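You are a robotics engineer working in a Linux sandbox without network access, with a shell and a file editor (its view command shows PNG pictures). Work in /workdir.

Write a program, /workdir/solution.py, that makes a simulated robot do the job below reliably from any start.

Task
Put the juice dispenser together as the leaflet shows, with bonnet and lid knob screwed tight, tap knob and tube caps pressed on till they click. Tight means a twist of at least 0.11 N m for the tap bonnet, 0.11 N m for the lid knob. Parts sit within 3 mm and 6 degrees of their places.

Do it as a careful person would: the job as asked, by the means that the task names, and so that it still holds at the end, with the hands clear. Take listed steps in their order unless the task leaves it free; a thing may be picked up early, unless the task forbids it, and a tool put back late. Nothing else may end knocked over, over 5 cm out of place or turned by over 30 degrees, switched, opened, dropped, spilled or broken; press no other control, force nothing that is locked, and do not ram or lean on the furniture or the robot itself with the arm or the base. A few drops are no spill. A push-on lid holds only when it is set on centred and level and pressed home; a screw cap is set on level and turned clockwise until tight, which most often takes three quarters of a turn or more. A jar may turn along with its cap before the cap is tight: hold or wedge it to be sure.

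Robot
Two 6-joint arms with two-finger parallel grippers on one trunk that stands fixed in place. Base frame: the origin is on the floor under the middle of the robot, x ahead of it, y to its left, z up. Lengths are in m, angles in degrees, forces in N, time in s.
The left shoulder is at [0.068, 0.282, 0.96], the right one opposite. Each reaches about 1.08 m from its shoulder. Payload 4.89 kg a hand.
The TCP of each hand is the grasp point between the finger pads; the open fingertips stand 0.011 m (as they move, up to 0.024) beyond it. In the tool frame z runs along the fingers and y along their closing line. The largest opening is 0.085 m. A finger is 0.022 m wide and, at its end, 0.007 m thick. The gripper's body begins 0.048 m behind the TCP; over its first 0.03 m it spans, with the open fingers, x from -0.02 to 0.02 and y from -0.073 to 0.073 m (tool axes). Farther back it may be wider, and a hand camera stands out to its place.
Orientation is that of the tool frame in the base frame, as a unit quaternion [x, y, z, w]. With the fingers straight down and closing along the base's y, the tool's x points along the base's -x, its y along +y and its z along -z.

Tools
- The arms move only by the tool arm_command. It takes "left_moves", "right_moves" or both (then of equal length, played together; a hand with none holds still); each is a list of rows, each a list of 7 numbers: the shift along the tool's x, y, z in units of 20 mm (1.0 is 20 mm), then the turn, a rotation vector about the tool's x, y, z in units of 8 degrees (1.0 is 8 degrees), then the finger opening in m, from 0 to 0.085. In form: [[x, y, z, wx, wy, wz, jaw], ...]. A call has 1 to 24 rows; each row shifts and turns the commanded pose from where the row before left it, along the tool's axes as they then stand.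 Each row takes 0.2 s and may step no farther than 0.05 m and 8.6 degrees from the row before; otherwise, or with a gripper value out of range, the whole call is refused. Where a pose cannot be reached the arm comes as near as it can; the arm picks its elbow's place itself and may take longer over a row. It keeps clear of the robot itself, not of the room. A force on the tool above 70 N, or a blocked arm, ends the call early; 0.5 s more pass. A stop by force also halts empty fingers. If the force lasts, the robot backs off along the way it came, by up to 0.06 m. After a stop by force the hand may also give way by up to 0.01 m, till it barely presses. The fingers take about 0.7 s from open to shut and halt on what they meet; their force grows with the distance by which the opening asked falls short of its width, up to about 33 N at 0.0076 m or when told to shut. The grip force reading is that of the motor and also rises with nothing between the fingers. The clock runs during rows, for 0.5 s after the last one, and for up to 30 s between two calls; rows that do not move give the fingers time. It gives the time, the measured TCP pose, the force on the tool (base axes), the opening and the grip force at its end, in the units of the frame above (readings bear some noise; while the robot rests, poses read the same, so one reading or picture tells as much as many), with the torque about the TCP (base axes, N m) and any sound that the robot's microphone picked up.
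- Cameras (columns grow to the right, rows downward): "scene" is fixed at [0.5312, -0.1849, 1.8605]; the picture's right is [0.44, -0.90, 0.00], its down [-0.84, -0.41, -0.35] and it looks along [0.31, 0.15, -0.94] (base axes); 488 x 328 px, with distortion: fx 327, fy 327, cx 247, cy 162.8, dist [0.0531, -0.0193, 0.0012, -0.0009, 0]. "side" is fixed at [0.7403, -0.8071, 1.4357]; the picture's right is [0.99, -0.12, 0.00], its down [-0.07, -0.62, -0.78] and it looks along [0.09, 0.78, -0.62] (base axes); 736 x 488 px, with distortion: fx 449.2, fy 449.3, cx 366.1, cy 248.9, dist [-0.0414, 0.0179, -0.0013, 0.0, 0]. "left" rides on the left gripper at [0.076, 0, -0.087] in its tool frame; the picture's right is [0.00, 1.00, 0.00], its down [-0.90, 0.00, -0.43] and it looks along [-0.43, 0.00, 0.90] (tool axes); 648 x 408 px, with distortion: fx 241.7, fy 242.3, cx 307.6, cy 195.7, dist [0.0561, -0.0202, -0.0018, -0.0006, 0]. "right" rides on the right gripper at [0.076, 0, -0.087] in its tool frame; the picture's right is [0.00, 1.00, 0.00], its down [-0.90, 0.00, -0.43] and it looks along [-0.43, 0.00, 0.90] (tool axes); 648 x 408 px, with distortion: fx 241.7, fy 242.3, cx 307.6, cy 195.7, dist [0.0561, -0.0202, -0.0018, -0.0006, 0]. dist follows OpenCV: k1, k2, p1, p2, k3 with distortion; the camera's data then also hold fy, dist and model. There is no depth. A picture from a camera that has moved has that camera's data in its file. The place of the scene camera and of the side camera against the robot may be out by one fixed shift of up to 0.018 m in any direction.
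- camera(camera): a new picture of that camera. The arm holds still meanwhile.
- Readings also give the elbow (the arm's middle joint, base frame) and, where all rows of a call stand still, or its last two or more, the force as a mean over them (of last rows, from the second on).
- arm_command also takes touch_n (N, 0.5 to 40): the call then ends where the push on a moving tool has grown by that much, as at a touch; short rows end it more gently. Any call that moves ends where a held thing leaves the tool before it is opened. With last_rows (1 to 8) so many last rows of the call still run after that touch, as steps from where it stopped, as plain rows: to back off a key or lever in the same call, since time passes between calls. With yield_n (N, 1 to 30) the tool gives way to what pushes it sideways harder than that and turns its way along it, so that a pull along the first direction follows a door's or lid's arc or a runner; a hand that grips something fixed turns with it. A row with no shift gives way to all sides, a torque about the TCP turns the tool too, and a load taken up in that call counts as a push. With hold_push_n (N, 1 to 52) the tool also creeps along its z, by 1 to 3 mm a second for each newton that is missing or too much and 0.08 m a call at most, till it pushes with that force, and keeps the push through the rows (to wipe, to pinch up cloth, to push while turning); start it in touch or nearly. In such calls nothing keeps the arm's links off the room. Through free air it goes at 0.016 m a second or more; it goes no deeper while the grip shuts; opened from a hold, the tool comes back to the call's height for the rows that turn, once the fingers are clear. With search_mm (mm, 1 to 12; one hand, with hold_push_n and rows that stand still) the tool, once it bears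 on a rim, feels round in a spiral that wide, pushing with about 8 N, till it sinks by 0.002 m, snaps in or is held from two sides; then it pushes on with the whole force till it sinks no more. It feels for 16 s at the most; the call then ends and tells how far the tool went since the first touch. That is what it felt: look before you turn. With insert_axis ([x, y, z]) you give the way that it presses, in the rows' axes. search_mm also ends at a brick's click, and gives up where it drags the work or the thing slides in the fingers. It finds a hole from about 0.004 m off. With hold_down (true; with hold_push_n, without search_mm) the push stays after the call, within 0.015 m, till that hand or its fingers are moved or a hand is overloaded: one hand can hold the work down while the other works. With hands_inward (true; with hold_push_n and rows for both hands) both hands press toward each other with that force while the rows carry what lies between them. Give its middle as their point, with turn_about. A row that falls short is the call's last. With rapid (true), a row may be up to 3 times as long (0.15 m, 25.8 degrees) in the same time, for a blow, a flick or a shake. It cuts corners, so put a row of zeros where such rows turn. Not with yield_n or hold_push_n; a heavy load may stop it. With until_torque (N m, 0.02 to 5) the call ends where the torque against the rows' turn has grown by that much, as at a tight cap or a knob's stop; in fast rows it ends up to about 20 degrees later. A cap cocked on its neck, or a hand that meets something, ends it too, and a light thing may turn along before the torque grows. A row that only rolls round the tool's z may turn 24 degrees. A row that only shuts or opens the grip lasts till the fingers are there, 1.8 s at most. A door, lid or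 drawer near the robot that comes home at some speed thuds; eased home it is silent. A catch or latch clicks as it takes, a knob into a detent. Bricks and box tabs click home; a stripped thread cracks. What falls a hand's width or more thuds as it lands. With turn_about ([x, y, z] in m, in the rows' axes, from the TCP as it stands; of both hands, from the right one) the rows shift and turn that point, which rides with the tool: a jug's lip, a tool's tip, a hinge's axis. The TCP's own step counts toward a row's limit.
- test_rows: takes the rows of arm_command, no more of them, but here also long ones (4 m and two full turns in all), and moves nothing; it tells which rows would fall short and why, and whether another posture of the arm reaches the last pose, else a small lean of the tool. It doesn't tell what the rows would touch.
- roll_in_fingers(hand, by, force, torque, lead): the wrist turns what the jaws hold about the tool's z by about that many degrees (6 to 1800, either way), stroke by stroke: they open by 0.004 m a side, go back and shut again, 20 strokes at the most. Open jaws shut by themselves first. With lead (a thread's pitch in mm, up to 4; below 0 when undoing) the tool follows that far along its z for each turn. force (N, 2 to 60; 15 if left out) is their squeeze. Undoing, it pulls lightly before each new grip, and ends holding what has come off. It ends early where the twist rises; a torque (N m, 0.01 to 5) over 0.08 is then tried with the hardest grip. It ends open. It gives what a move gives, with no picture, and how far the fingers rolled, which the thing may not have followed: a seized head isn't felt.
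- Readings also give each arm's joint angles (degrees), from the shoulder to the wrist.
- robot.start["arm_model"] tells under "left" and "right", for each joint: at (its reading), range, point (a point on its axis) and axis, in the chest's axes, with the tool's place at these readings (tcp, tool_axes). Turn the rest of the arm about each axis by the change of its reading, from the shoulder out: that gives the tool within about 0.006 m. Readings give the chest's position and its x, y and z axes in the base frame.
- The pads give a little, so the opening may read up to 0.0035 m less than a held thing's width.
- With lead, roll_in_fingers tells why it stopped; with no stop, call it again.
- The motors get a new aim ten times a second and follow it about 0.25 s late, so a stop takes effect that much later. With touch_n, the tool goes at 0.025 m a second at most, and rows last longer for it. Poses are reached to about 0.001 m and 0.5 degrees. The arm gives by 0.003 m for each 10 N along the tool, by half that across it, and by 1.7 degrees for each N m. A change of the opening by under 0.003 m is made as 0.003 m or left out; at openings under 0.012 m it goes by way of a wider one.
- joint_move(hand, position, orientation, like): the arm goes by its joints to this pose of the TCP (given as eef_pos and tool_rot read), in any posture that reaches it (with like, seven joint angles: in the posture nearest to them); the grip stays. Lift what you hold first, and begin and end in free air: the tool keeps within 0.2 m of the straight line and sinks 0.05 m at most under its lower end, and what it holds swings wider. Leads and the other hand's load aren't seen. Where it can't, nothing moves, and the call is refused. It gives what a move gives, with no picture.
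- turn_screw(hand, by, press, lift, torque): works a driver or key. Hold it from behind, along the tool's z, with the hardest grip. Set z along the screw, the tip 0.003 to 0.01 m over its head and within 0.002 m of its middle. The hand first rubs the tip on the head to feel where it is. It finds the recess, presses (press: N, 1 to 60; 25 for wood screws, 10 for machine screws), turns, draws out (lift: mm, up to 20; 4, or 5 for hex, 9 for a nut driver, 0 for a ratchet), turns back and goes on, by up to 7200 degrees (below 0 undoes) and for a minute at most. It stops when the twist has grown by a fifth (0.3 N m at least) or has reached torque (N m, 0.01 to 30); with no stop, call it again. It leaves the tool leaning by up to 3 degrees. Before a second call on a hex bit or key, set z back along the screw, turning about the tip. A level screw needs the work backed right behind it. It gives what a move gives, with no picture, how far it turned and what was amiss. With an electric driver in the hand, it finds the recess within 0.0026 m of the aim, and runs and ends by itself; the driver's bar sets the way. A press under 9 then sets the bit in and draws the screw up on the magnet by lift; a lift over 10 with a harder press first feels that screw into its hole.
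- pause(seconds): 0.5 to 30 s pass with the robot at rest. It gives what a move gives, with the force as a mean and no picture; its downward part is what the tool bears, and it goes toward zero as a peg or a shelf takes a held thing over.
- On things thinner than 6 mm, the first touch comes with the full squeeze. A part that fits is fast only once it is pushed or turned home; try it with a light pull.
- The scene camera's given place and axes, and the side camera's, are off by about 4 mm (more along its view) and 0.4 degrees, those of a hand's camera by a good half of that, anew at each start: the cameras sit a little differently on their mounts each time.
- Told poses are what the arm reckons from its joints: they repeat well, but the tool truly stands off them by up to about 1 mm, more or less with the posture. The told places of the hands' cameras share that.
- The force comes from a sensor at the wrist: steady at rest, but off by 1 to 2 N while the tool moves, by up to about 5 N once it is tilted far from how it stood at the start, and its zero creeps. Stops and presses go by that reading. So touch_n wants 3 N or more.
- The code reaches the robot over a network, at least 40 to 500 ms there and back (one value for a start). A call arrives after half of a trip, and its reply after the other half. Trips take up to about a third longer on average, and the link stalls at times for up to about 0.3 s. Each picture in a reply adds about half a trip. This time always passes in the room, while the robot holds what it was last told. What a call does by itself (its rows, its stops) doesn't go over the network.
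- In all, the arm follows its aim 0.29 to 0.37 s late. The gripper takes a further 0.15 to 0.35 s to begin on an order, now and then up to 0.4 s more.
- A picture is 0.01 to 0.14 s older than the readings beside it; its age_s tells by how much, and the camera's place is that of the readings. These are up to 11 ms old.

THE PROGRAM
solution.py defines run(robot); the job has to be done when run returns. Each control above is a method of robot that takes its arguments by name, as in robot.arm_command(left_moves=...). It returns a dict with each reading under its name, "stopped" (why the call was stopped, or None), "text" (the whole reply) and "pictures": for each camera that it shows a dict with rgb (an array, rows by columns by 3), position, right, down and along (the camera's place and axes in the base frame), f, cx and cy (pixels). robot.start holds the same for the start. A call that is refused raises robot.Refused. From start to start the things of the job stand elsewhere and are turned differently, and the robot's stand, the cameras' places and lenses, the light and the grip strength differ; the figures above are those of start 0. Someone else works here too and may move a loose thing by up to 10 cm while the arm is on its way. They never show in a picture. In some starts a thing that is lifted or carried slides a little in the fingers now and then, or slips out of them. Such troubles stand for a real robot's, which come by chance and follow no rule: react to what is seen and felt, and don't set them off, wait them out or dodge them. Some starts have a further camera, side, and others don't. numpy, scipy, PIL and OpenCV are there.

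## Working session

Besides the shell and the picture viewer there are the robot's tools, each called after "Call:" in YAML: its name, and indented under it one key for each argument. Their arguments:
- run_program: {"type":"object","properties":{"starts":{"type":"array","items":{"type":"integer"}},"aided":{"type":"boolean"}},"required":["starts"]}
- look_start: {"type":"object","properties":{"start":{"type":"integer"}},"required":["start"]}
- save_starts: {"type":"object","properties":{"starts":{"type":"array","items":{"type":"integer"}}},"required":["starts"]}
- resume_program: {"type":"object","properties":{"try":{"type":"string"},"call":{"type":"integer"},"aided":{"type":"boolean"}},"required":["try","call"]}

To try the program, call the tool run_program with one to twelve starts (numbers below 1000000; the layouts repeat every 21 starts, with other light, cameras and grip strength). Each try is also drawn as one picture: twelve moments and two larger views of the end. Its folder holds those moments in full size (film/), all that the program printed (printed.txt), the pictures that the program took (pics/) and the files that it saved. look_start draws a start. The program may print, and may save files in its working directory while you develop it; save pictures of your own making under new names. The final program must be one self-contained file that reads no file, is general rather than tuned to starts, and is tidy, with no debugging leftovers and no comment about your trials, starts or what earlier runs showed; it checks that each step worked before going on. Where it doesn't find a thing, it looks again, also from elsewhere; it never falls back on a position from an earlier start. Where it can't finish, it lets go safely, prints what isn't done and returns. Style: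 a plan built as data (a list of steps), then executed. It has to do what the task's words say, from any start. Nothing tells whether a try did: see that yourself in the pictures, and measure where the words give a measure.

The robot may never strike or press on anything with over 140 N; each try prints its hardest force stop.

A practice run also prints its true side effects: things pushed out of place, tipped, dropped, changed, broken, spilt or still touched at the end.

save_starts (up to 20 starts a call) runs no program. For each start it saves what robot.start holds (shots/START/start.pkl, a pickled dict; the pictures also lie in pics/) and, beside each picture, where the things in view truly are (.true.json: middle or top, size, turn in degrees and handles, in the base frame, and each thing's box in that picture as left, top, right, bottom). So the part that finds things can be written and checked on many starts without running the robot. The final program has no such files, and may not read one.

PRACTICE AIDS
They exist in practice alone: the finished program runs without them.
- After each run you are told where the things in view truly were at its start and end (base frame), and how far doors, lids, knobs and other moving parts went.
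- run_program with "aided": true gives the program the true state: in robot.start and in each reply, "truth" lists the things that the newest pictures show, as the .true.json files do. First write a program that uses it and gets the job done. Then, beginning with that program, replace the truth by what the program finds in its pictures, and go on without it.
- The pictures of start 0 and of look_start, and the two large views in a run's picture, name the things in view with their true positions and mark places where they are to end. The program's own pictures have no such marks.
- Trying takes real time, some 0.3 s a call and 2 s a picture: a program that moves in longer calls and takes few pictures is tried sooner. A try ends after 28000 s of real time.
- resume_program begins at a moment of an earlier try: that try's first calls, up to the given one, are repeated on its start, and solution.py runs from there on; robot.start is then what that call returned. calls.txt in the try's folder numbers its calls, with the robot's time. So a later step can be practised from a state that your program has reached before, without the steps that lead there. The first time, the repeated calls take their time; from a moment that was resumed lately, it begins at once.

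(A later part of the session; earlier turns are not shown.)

```bash
cd /workdir; ls; cat build.sh; wc -l src/*.py
```

```text
__pycache__
build.sh
bundle.py
crop.py
dev.py
ed.py
fd1.py
fh.py
fitdim.py
geo.py
lay.py
lg.sh
lib0.py
mkload.py
mkmed.py
mock.py
mon.py
mont.py
ortho.py
pics
pk.py
plan.py
rp.py
runs
shots
show.py
slips.py
solution.py
src
src_025
src_027
src_029
src_032
src_old
start0
t1.py
t10.py
t11.py
t12.py
t13.py
t14.py
t15.py
t16.py
t17.py
t18.py
t19.py
t2.py
t20.py
t21.py
t22.py
t23.py
t24.py
t25.py
t26.py
t27.py
t28.py
t29.py
t3.py
t30.py
t31.py
t4.py
t5.py
t6.py
t7.py
t8.py
t9.py
t9b.py
v
yaw.py
#!/bin/bash
# usage: build.sh [extra dev files...]
cd /workdir; cat src/[a-w]_*.py > solution.py; for f in "$@"; do cat src/$f.py >> solution.py; done; python3 -m py_compile solution.py
   180 src/a_core.py
   194 src/b_shapes.py
   284 src/c_vision.py
   197 src/c_wfind.py
   268 src/d_motion.py
   114 src/e_grasps.py
   293 src/f_plan.py
   246 src/g_eyes.py
   352 src/h_job.py
    19 src/x_dev.py
    46 src/y_data.py
    15 src/y_drop.py
   113 src/y_exp.py
     9 src/y_hand.py
    19 src/y_ring.py
    18 src/y_servo.py
    98 src/z_log.py
    18 src/z_run.py
  2483 total
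```

```bash
cd /workdir; cat src/g_eyes.py
```

```text
# ---------------------------------------------------------------- keeping track of things

# Where each hand looks from: x and y in the table's frame (y toward its own side), and its turn.
SURVEY = [(-0.30, 0.42, 0), (-0.30, 0.13, 0), (-0.10, 0.12, 0), (-0.08, 0.22, -70), (-0.08, 0.40, 0), (-0.08, 0.42, 70)]
BIG_PARTS = [*BODY, "lid"]
SMALL_PARTS = ["ice tube", "pan", "grate", "infuser", "ice cap", "infuser cap", "tap knob", "lid knob", "bonnet",
               "plunger"]
# What a fallen part may lie on: the table, the stand's plate, the grate.
FLOORS = (0.0, 0.012, 0.032)
# How far a part may be off where it is thought to be: shifts (mm), tilts and turn.
LOOSE = (8, 8, 0, 0, 0, 6)
JUST_SET = (0.6, 0.6, 5, 6, 6, 0.6)
PLAY = {"stand": (8, 8, 0, 0, 0, 0.1), "pan": (1, 1, 0, 0, 0, 0.5), "tank": (0.3, 0.3, 0, 0, 0, 5),
        "plunger": (0.7, 0.7, 0, 0.5, 0.5, 0), "ice tube": (0.7, 0.7, 0, 1, 1, 0),
        "infuser": (0.7, 0.7, 0, 1, 1, 0), "lid": (1.5, 1.5, 0, 0, 0, 0)}
# How well the pictures have to bear out a part for it to count as found, and for a hunt to end at once.
FOUND, CERTAIN = 0.42, 0.55


def least_support(name):
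    """The clear tank shows only faint edges, also when it is on the stand."""
    return 0.23 if name in BODY else FOUND


class Eyes:
    """Keeps the room's model true to what the cameras show."""

    def __init__(self, robot, room, arms, planner):
        self.robot, self.room, self.arms, self.planner = robot, room, arms, planner
        self.surveys = 0
        self.last_seen = {}
        self.overviews = []

    # ---- the whole table

    def watch(self):
        """Notes from overhead whether a loose thing has left the place where it is thought to be."""
        now = View(self.robot.camera(camera="scene")["pictures"]["scene"])
        for arm in self.arms:
            now.hide(arm.balls([arm.pose], OPEN, bool(arm.load))[0] + (0, 0, 0, 0.03))
        for name, pose in self.room.without(*self.room.hosts).items():
            earlier = [view for view, things in self.overviews if name in things and norm(things[name].p - pose.p) < 0.005]
            likeness = [now.likeness(view, pose @ hull(name)) for view in earlier]
            if max(filter(None, likeness), default=1.0) < 0.45:
                self.room.known = False
        self.overviews.append((now, dict(self.room.things)))

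    def stand_back(self):
        for arm in self.arms:
            arm.park()
        self.watch()

    def sweep(self, arm):
        """Views of the arm's half of the table, from a little elsewhere each time."""
        table, shots = self.room.table, []
        arm.set_jaw(OPEN)
        for x, y, yaw in SURVEY:
            at = table @ (x, y * arm.side, 0.29) + min(self.surveys, 1) * 0.05 * heading(140 * self.surveys)
            across = heading(bearing(at - arm_base(arm.side)) - 90)
            poses = [Pose(at + rise * UP, rot(lean * across) @ tool_rot(table.yaw + yaw * arm.side))
                     for rise in (0, 0.05) for lean in range(0, 50, 4)]
            usable = arm.reaches(poses, 0.015) & (arm.gaps(poses) > 0.025)
            if usable.any() and arm.route(poses[usable.argmax()]):
                arm.travel(poses[usable.argmax()])
                shots.append((arm.picture(), arm.pose))
        if not shots:
            raise Trouble(f"the {arm.name} hand cannot look over the table")
        arm.mount = arm.mount or camera_mount([picture for picture, _ in shots], arm.pose)
        return [View(picture, tool, OPEN, arm.mount) for picture, tool in shots]

    def look_round(self):
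        """Views of the whole table. The first time, table and leaflet are found in them."""
        room, pictures = self.room, self.robot.start["pictures"]
        overviews = [View(pictures["scene"])] + [View(pictures[arm.name], arm.first) for arm in self.arms]
        room.table = room.table or find_table(overviews)
        self.stand_back()
        scene = self.overviews[-1][0]
        if not self.surveys:
            room.table = find_table(overviews + [scene])
        views = [view for arm in self.arms for view in self.sweep(arm)]
        if not self.surveys:
            room.table = find_table(views + overviews + [scene])
            room.things["leaflet"] = find_leaflet(views + [scene], room.table)
        self.surveys += 1
        return views

    def survey(self, wanted):
        """Finds all that is not yet built in; what is doubtful or may be upset, from close by.

        A part that is hidden and not yet wanted is looked for again in its turn.
        """
        room, views = self.room, self.look_round()
        self.last_seen.update(room.things)
        loose = [name for name in BIG_PARTS + SMALL_PARTS if name not in room.hosts]
        room.things = room.without(*set(loose) - set(room.hosts.values()))
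        chart, missing, hidden = Chart(views, room, room.table, TABLE_HALF + 0.03, {}), [], set()
        for name in loose:
            finds = [chart.judge(name, self.last_seen[name])] if name in self.last_seen else []
            enough = FOUND if finds or name in BODY else CERTAIN
            finds += [chart.standing(name)] if name in BIG_PARTS or not finds else []
            best = max(finds, key=lambda find: find.merit)
            if best.merit > enough and (name in BODY or name not in room.upset):
                room.move(name, best.pose)
            else:
                missing.append(name)
        for name in missing:
            chart = Chart(views, room, room.table, TABLE_HALF + 0.03, room.without(name))
            best = chart.standing(name)
            pose = best.pose if best.merit > CERTAIN and name not in room.upset else self.hunt(name, chart)
            if not pose:
                if name in (wanted, *BODY) or name not in self.last_seen:
                    raise Trouble(f"the {name} is not to be seen")
                hidden.add(name)
            room.move(name, pose or self.last_seen[name])
        self.overviews = [(self.overviews[-1][0], dict(room.things))]
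        room.upset, room.known = hidden, True

    # ---- a part that has fallen or gone

    def guesses(self, name, chart):
        """Where the part may be, the likeliest first."""
        room = self.room
        seats = [self.planner.seat(name)] if SEATS[name].host in ("stand", *room.hosts) else []
        last = [self.last_seen[name]] if name in self.last_seen else []
        yield from (seat for seat, pose in product(seats, last) if norm((seat.p - pose.p)[:2]) < 0.03)
        for chart in (chart, chart.colour_blind()):
            yield from (find.pose for find in chart.lying(name, FLOORS, 14)[:6] if find.merit > FOUND)
        yield from last + seats + [chart.standing(name).pose]
        yield from (Pose(room.things["stand"] @ (0.13 * heading(angle))) for angle in range(0, 360, 90))

    def hunt(self, name, chart):
        """The pose of a part that may lie anywhere and anyhow. None if it is not to be seen."""
        finds, tried = [], []
        for guess in self.guesses(name, chart) if name in SEATS else ():
            if all(norm(guess @ middle(name) - other) > 0.06 for other in tried):
                tried.append(guess @ middle(name))
                finds.append(self.inspect(name, guess))
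                if finds[-1].merit > CERTAIN and finds[-1].evidence > 50:
                    return finds[-1].pose
        finds = [find for find in finds if find.merit > FOUND]
        return max(finds, key=lambda find: find.evidence + chart.judge(name, find.pose).evidence).pose if finds else None

    def close_views(self, name):
        """Views of a part from close by: one from above and three from the sides."""
        place, others = self.room.things[name] @ middle(name), self.room.without(name)
        turns = [tool_rot(yaw, lean) for yaw in range(0, 360, 30) for lean in (-15, 0, 15, 35)]
        poses = [Pose(place - distance * R[:, 2], R) for distance in (0.07, 0.1, 0.14, 0.2) for R in turns]
        options = []
        for arm in self.arms:
            free = arm.reaches(poses, 0.015) & (arm.ball_gaps(poses, OPEN).min(1) > 0.015)
            options += [(arm, pose, pose @ CAMERA - place) for pose in compress(poses, free)
                        if unhidden(place[None], pose @ CAMERA, others)[0]]
        eyes = np.reshape([eye for _, _, eye in options], (-1, 3))
        ways, costs, views = eyes / norm(eyes)[:, None], 8 * norm(eyes), []
        for flatness in (-4, 1, 1, 1):
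            k = next((k for k in np.argsort(costs + flatness * ways[:, 2])[:6] if options[k][0].route(options[k][1])), None)
            if k is not None:
                arm, pose, _ = options[k]
                arm.travel(pose)
                arm.set_jaw(OPEN)
                views.append(arm.look())
                costs += 6 * np.maximum(ways @ ways[k] - 0.4, 0) ** 2
        return views

    def inspect(self, name, guess):
        """The best find of a part round about a guess, however it lies there."""
        room = self.room
        with room.imagined():
            room.things[name] = guess
            views = self.close_views(name)
        if not views:
            return Find(guess, 0.0, 0.0)
        level = heights(name, guess)[0]
        lowest = level - 0.012 if level > TABLE_Z + 0.1 else TABLE_Z
        chart = Chart(views, room, Pose((*(guess @ middle(name))[:2], lowest)), (0.1, 0.1), room.without(name), False)
        finds = [chart.judge(name, guess, 3, 3), *chart.lying(name, np.arange(0, level + 0.013 - lowest, 0.006), 24)[:3]]
        sides = [Pose(), end_for_end(name)][:len(rests(name))]
        best = max((chart.judge(name, find.pose @ side, 3, 3) for find in finds for side in sides), key=lambda find: find.evidence)
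        return replace(best, pose=settled(name, best.pose))

    # ---- what is before the hand

    def spot(self, view, name, freedom):
        """Finds a part, with all that sits on it, near where it is thought to be. Tells how far off that was."""
        before, support = self.room.things[name], 0.0
        freedom = np.multiply(freedom, (1, 1, 1, 1, 1, turnable(name, before)))
        sights = self.room.sights(name, before, [view])
        if sights:
            pose, support = refit(before, sights, freedom, shift_grid(freedom[:3], max(0.6, freedom[0] / 10)),
                                  turn_grid(freedom[3:], (3, 3, 0.7)))
        if support < least_support(name):
            raise Trouble(f"the {name} is not where it was")
        self.room.move(name, pose)
        return norm(pose.p - before.p)

    def locate(self, view, name):
        """Finds a loose part, or a built-in one by way of all the parts under it. Tells how far the lowest was off."""
        room = self.room
        if name not in room.hosts:
            return self.spot(view, name, PLAY[name] if name == "stand" and "tank" in room.hosts else LOOSE)
        off = self.locate(view, room.hosts[name])
        room.move(name, upright(*self.planner.seat(name).p, room.things[name].yaw))
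        self.spot(view, name, PLAY[name])
        return off

    def spot_load(self, arm, view):
        """Finds the held part between the fingers. Tells how far it has slid, and how far it has tilted."""
        name, view, down = arm.load, view.from_hand(), -UP @ arm.pose.R
        pinch = Pose((0, 0, 0.012))
        sights = [(view, placed(pinch.inv() @ arm.in_hand, seen_outline(name, arm.in_hand, view, {})))]
        slides = np.arange(-6 * MM, standoff(name, Pose()) - 0.025, 0.6 * MM)[:, None] * down
        roll = 12 if name in ("tap knob", "lid knob") else 0 if is_round(name) else 2.5
        sway = 2 if roll and name != "lid knob" else 0.3
        spin, steps = 0 if is_round(name) else 6, (max(roll / 5, 0.5), 2, 1)
        pose, support = refit(pinch, sights, (0.3, 0.1, 0.3, sway, sway, max(spin / 6, 0.1)), slides,
                              turn_grid((roll, 0, spin), steps), turn_grid((roll, 24, 0), steps))
        if support < least_support(name):
            raise Trouble(f"the {name} does not sit right in the fingers")
        arm.in_hand = pose @ pinch.inv() @ arm.in_hand
        self.room.things[name] = arm.pose @ arm.in_hand
        return (pose.p - pinch.p) @ down, norm(rotvec(pose.R))

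    def seated(self, name, screwed=False):
        """Whether a part was last seen in its seat. If so, it counts as built in from now on."""
        room, seat = self.room, SEATS[name]
        pose, home = room.things[name], self.planner.seat(name)
        off, proud = home.inv() @ pose, heights(name, pose)[1] - heights(name, home)[1]
        room.hosts.pop(name, None)
        if (norm(off.p[:2]) < 4 * MM and off.tilt < 12 and (is_round(name) or abs(wrap(off.yaw, 180)) < 6)
                and proud < (4.5 if screwed else seat.loose + min(8, 0.7 * seat.entry)) * MM):
            room.things[name] = upright(*home.p, pose.yaw).raised(np.clip(off.p[2], 0, (not screwed) * seat.loose * MM))
            room.hosts[name] = seat.host
        return name in room.hosts

    def check_seat(self, arm, name, screwed=False):
        """Makes sure that a part sits in its seat. Tells where it is."""
        view = arm.look()
        self.locate(view, "tank" if "tank" in self.room.hosts else "stand")
        self.room.hosts.pop(name, None)
        self.spot(view, name, JUST_SET)
        place = self.room.things[name] @ middle(name)
        if not self.seated(name, screwed):
            raise Trouble(f"the {name} does not sit in its place")
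        return place
```

```bash
cd /workdir; cat src/h_job.py
```

```text
# ---------------------------------------------------------------- the job

# Rounds of shifts and twists at which a part is tried if it does not enter.
PECKS = [[(max(k - 1, 0) ** 0.5 * spread * MM * heading(137.5 * k + 500 * spread), wrap(11.5 * k, 30)) for k in range(10)]
         for spread in (0.42, 0.55, 0.48, 0.8)]
SNUG, TIGHT = 0.15, 0.28
HARDEST_PRESS = 50.0
ATTEMPTS = 10


class Job:
    def __init__(self, robot):
        self.robot = robot
        self.room = Room(None)
        self.arms = [Arm(robot, name, self.room) for name in ("left", "right")]
        self.arms[0].other, self.arms[1].other = self.arms[::-1]
        self.planner = Planner(self.room, self.arms)
        self.eyes = Eyes(robot, self.room, self.arms, self.planner)
        self.todo = list(PLAN)

    # ---- handling

    def take(self, arm, name, grasp):
        """Looks at a part from just above and grips it. Tells how it lies in the hand."""
        things, width = self.room.things, grasp.grip.width
        above = standoff(name, things[name])
        arm.set_jaw(grasp.grip.opening)
        arm.travel((things[name] @ grasp.pose).raised(above))
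        for _ in range(3):
            if self.eyes.locate(arm.look(), name) < 0.003:
                break
            arm.line((things[name] @ grasp.pose).raised(above))
        else:
            raise Trouble(f"the {name} does not stay in one place")
        tool = things[name] @ grasp.pose
        arm.line(tool.raised(above - 0.015))
        if arm.feel(tool, 5) and arm.pose.p[2] - tool.p[2] > 0.003:
            raise Trouble(f"the fingers met something at the {name}")
        in_hand = arm.pose.inv() @ things[name]
        arm.set_jaw(0.0)
        if not max(width - 4, 1) < arm.width / MM < width + 3:
            arm.set_jaw(grasp.grip.opening)
            raise Trouble(f"the fingers did not get hold of the {name}")
        return in_hand.shifted((0, -(in_hand @ grasp.pose.p)[1], 0))

    def pick(self, name, carry):
        """Takes and lifts a part, and makes sure that it sits well in the fingers."""
        arm = carry.arm
        arm.in_hand = self.take(arm, name, carry.take) @ carry.take.pose @ carry.put.pose.inv()
        arm.load, arm.source = name, arm.pose @ arm.in_hand
        arm.clicked = arm.other.clicked = False
        grasped = arm.aim
        try:
            if arm.feel(grasped.raised(0.025), 10):
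                raise Trouble(f"the {name} does not come free")
            slide, tilt = self.eyes.spot_load(arm, arm.look())
            if slide > 0.004 or tilt > 5:
                raise Trouble(f"the {name} slid in the fingers")
        except Trouble:
            if arm.load:
                arm.feel(grasped, 4, 0.003)
                self.let_go(arm, name)
                self.room.things[name] = arm.source
            raise
        self.eyes.watch()

    def let_go(self, arm, name):
        arm.load = None
        arm.set_jaw(min(max(arm.width + 0.016, 0.022), OPEN))
        arm.rise(standoff(name, self.room.things[name]))

    def put_down(self, arm, goal):
        """Sets the load on the table."""
        name, tool = arm.load, goal @ arm.in_hand.inv()
        arm.travel(tool.raised(0.03))
        if not arm.feel(tool.raised(0.003), 4):
            arm.feel(tool.raised(-0.006), 3, 0.0015)
        self.let_go(arm, name)
        self.room.things[name] = goal

    def make_room(self, name, stand_poses=()):
        """Moves away what keeps the hands from a part, leaving as much room before it as the stand would take."""
        place = self.room.things[name].p
        before = upright(*place[:2], TABLE_Z, bearing(arm_base(np.sign(place[1])) - place))
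        for other in self.planner.blockers(name) or ():
            self.set_aside(other, [*stand_poses, before])

    def set_aside(self, name, stand_poses=()):
        """Stands a part upright at a free place, by way of its side if it lies on its head."""
        self.make_room(name, stand_poses)
        for _ in range(4):
            tumbled = self.room.things[name].tilt > TUMBLED
            carry = self.planner.carry_aside(name, stand_poses)
            self.pick(name, carry)
            self.put_down(carry.arm, carry.goal)
            if tumbled:
                find = self.eyes.inspect(name, carry.goal)
                if find.merit < FOUND:
                    raise Trouble(f"the {name} did not stay where it was put")
                self.room.things[name] = find.pose
            if self.room.things[name].tilt < TUMBLED:
                return
        raise Trouble(f"the {name} does not stand upright")

    def hold_down(self, arm, name, touch):
        """Bears on a part with shut fingertips at `touch`, a pose in its frame, till the hand moves again."""
        arm.set_jaw(0.0)
        arm.travel((self.room.things[name] @ touch).raised(0.025))
        self.eyes.locate(arm.look(), name)
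        tool = self.room.things[name] @ touch
        arm.line(tool.raised(0.01))
        if not arm.feel(tool.raised(-0.006), 4):
            raise Trouble(f"the fingertips did not meet the {name}")
        arm.station = arm.pose
        arm.send([STILL] * 10, hold_push_n=22, hold_down=True, insert_axis=(-UP @ arm.aim.R).tolist())

    def insert(self, arm, pecks):
        """Lowers the load into its seat, gently trying these pecks while it meets the rim. Tells whether it is in."""
        name, seat, home = arm.load, SEATS[arm.load], self.planner.seat(arm.load)
        tool = home @ arm.in_hand.inv()
        aims = [tool.turned(twist if is_round(name) else twist / 16, home.p).shifted(shift) for shift, twist in pecks]
        gaps = arm.ball_gaps(aims, arm.width + 0.016, (name,)).min(1)
        if arm.ball_gaps([tool], arm.width, (name,)).min() < -0.002:
            raise Trouble(f"the {name} sits too crooked in the fingers")
        arm.line(tool.raised(arm.aim.p[2] - tool.p[2]))
        if arm.feel(tool.raised((seat.entry + 4) * MM), 5):
            raise Trouble(f"the {name} met something above its seat")
        for aim in compress(aims, gaps > min(gaps[0] - 0.002, 0.001)):
            arm.line(aim.raised((seat.entry + 2) * MM))
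            idle = arm.force[2]
            if not arm.feel(aim.raised((seat.entry - 3) * MM), 3, 0.001) and arm.force[2] - idle < 1.5:
                arm.feel(aim.raised((seat.loose - 2.5) * MM), 3, 0.002)
                if (arm.pose.p - tool.p)[2] < min(seat.loose + 5, (seat.entry + seat.loose) / 2) * MM:
                    return True
            arm.line(aim.raised((seat.entry + 2) * MM))
        arm.line(tool.raised(seat.hover * MM))
        return False

    # ---- the steps

    def position(self, step):
        """Slides the stand, if need be, to where both arms can work on it."""
        for _ in range(4):
            way, movers = self.planner.site(self.todo)
            for name in movers:
                self.set_aside(name, way)
            if len(way) == 1:
                return
            carry = self.planner.slide(way[0], way[-1])
            arm = carry.arm
            self.take(arm, step.part, carry.take)
            arm.line(arm.aim.raised(0.003))
            blocked = arm.feel(arm.aim.shifted((way[-1].p - self.room.things[step.part].p) * (1, 1, 0)), 25)
            arm.line(arm.aim.raised(-0.002))
            self.let_go(arm, step.part)
            self.room.move(step.part, way[-1].shifted((arm.pose.p - way[-1] @ carry.take.pose.p) * (1, 1, 0)))
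            if blocked:
                raise Trouble("the stand does not slide")
            self.eyes.spot(arm.look(), step.part, 2 * np.array(LOOSE))
            self.eyes.stand_back()
        raise Trouble("the stand does not come to its place")

    def place(self, step):
        name, seat = step.part, SEATS[step.part]
        if self.eyes.seated(name):
            return
        if self.room.things[name].tilt > TUMBLED:
            self.set_aside(name)
        self.make_room(name)
        for _ in range(4):
            carry = self.planner.next_carry(name)
            if norm(carry.goal.p - self.planner.seat(name).p) < 0.001:
                break
            self.pick(name, carry)
            self.put_down(carry.arm, carry.goal)
        else:
            raise Trouble(f"the {name} cannot be brought to its seat")
        arm, hover = carry.arm, (carry.goal @ carry.put.pose).raised(seat.hover * MM)
        if seat.blind:
            arm.set_jaw(carry.put.grip.opening)
            arm.travel(hover)
            self.eyes.locate(arm.look(), seat.host)
        self.pick(name, carry)
        arm.travel(hover)
        for pecks in PECKS:
            view = arm.look()
            self.eyes.spot_load(arm, view)
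            if not seat.blind:
                self.eyes.locate(view, seat.host)
            if self.insert(arm, pecks):
                break
        else:
            raise Trouble(f"the {name} does not enter its seat")
        self.let_go(arm, name)
        self.eyes.check_seat(arm, name)

    def screw(self, step):
        name, grip = step.part, GRIPS[step.part][0]
        stroke = self.planner.stroke(name)
        if not stroke:
            raise Trouble(f"no hand can turn the {name}")
        arm, start, angle = stroke
        arm.set_jaw(grip.opening)
        arm.travel(start.turned(-angle / 2).raised(0.05))
        start = start.shifted((self.eyes.check_seat(arm, name) - start.p) * (1, 1, 0))
        arm.line(start.raised(0.04))
        if arm.feel(start, 5):
            raise Trouble(f"the fingers met something at the {name}")
        snug = tight = False
        for _ in range(int(2000 / angle)):
            arm.line(start)
            idle = arm.torque[2]
            arm.set_jaw(0.0)
            if abs(arm.width / MM - grip.width) > 4:
                raise Trouble(f"the fingers did not get hold of the {name}")
            if snug:
                for _ in range(int(min(angle, 36) / 2)):
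                    arm.send([(0, 0, 0, 0, 0, 2 / 8), STILL], hold_push_n=step.push)
                    tight = arm.torque[2] - idle > TIGHT
                    if tight:
                        break
                snug = False
            else:
                count = int(np.ceil(angle / 8))
                rows = [STILL] * 3 + [(0, 0, 0, 0, 0, angle / count / 8)] * count
                snug = bool(arm.send(rows, hold_push_n=step.push, until_torque=SNUG))
            arm.send([(0, 0, -0.015 * step.push, 0, 0, 0)])
            arm.set_jaw(grip.opening)
            if tight:
                break
        arm.rise(0.045)
        if not tight:
            raise Trouble(f"the {name} does not get tight")
        self.room.move(name, self.planner.seat(name))
        self.eyes.check_seat(arm, name, screwed=True)

    def press(self, step):
        name = step.part
        if any(arm.clicked for arm in self.arms):
            return
        way = self.planner.pressing(step)
        if not way:
            raise Trouble(f"no hand can press the {name}")
        arm, tool, touch = way
        if step.steady:
            self.hold_down(arm.other, step.steady, touch)
        arm.set_jaw(0.0)
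        arm.travel(tool.raised(0.035))
        tool = tool.shifted((self.eyes.check_seat(arm, name) - tool.p) * (1, 1, 0))
        arm.line(tool.raised(0.01))
        idle = arm.force[2]
        if not arm.feel(tool.raised(-0.008), 4):
            raise Trouble(f"the fingertips did not meet the {name}")
        for _ in range(16):
            if arm.clicked or arm.force[2] - idle > HARDEST_PRESS:
                break
            arm.send([(0, 0, 0.1, 0, 0, 0)])
        arm.send([(0, 0, -1, 0, 0, 0)])
        arm.line(tool.raised(0.035))
        if not arm.clicked:
            raise Trouble(f"the {name} did not click")
        self.eyes.check_seat(arm, name)
        if step.steady:
            self.clear_hands()

    def centre(self, step):
        """Takes out the play that the tank has in the stand's notch, by narrowing the fingers round a part of the tap."""
        name, width, things = step.part, GRIPS[step.part][0].width * MM, self.room.things
        for allowed in (1.3, 1.8, 2.5):
            if abs((things["stand"].inv() @ self.planner.seat("plunger").p)[1]) < allowed * MM:
                return
            arm, grasp = self.planner.centring(name)
            arm.set_jaw(width + 0.028)
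            arm.travel((things["stand"] @ grasp).raised(0.06))
            self.eyes.locate(arm.look(), "tank")
            arm.line((things["stand"] @ grasp).raised(0.03))
            if arm.feel(things["stand"] @ grasp, 4):
                raise Trouble(f"the fingers met something at the {name}")
            for slack in (14, 7, 0.5, 28):
                arm.set_jaw(width + slack * MM)
            arm.rise(0.06)
            self.eyes.locate(arm.look(), "tank")
        raise Trouble("the tap does not come to the middle of its notch")

    # ---- seeing it through

    def unload(self, arm):
        """Sets the load back where it was taken from or, if that was tried, at a free place."""
        name, source, arm.source = arm.load, arm.source, None
        places = [source] if source and heights(name, source)[0] < TABLE_Z + 0.003 else []
        ways = [rest.turned(yaw) for rest in rests(name) for yaw in range(0, 360, 360 if turnable(name, rest) else 45)]
        for place in chain(places, chain.from_iterable(self.planner.free_places(name, ways))):
            tool = place @ arm.in_hand.inv()
            if (tool.R[2, 2] < -0.45 and arm.reaches([tool], 0)[0] and
                    arm.ball_gaps([tool], arm.width + 0.016, (name,)).min() > -0.001 and arm.route(tool.raised(0.03))):
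                return self.put_down(arm, place)
        raise Trouble(f"there is no free place for the {name}")

    def clear_hands(self):
        """Sets down what is held and takes both hands away from the work."""
        for arm in sorted(self.arms, key=lambda arm: (not arm.load, arm.station is not arm.home)):
            if arm.station is not arm.home:
                arm.station = arm.home
                arm.send([(*(0.3 * UP @ arm.aim.R), 0, 0, 0)])
            if arm.load:
                self.unload(arm)
            elif arm.jaw == 0 and arm.width > 0.001:
                arm.set_jaw(min(max(arm.width + 0.016, 0.022), OPEN))
                arm.rise(0.04)
            arm.park()

    def do(self, step, attempt):
        """One attempt at a step. After any trouble it begins with a fresh look at everything."""
        self.planner.whim = 4.0 * max(attempt - 1, 0)
        if not self.room.known or step.part in self.room.upset:
            if self.room.table:
                self.clear_hands()
            self.room.upset.update([step.part] if attempt > 1 else [])
            self.eyes.survey(step.part)
            if step is not PLAN[0] and "tank" not in self.room.hosts and not self.eyes.seated("tank"):
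                self.position(PLAN[0])
        if step.action in ("screw", "press") and step.part not in self.room.hosts:
            self.place(step)
        getattr(self, step.action)(step)

    def persist(self, what, attempts, action):
        """Repeats an action till it works. Tells whether it did."""
        for attempt in range(attempts):
            try:
                action(attempt)
                return True
            except (Trouble, self.robot.Refused) as trouble:
                print(f"Trying to {what}: {trouble}")
                self.room.known = False
        return False

    def work(self):
        while self.todo and self.persist(self.todo[0], ATTEMPTS, lambda attempt: self.do(self.todo[0], attempt)):
            self.todo.pop(0)
        if not self.persist("take the hands away", 3, lambda attempt: self.clear_hands()):
            for arm in self.arms:
                if arm.load:
                    arm.load = None
                    arm.feel(arm.aim.raised(TABLE_Z - arm.aim.p[2]), 4)
                    arm.set_jaw(min(arm.width + 0.02, OPEN))
                    arm.feel(arm.aim.raised(0.1), 8)


def run(robot):
    job = Job(robot)
    job.work()
    print("Not done: " + ", ".join(map(str, job.todo)) if job.todo else "The dispenser is put together.")
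```

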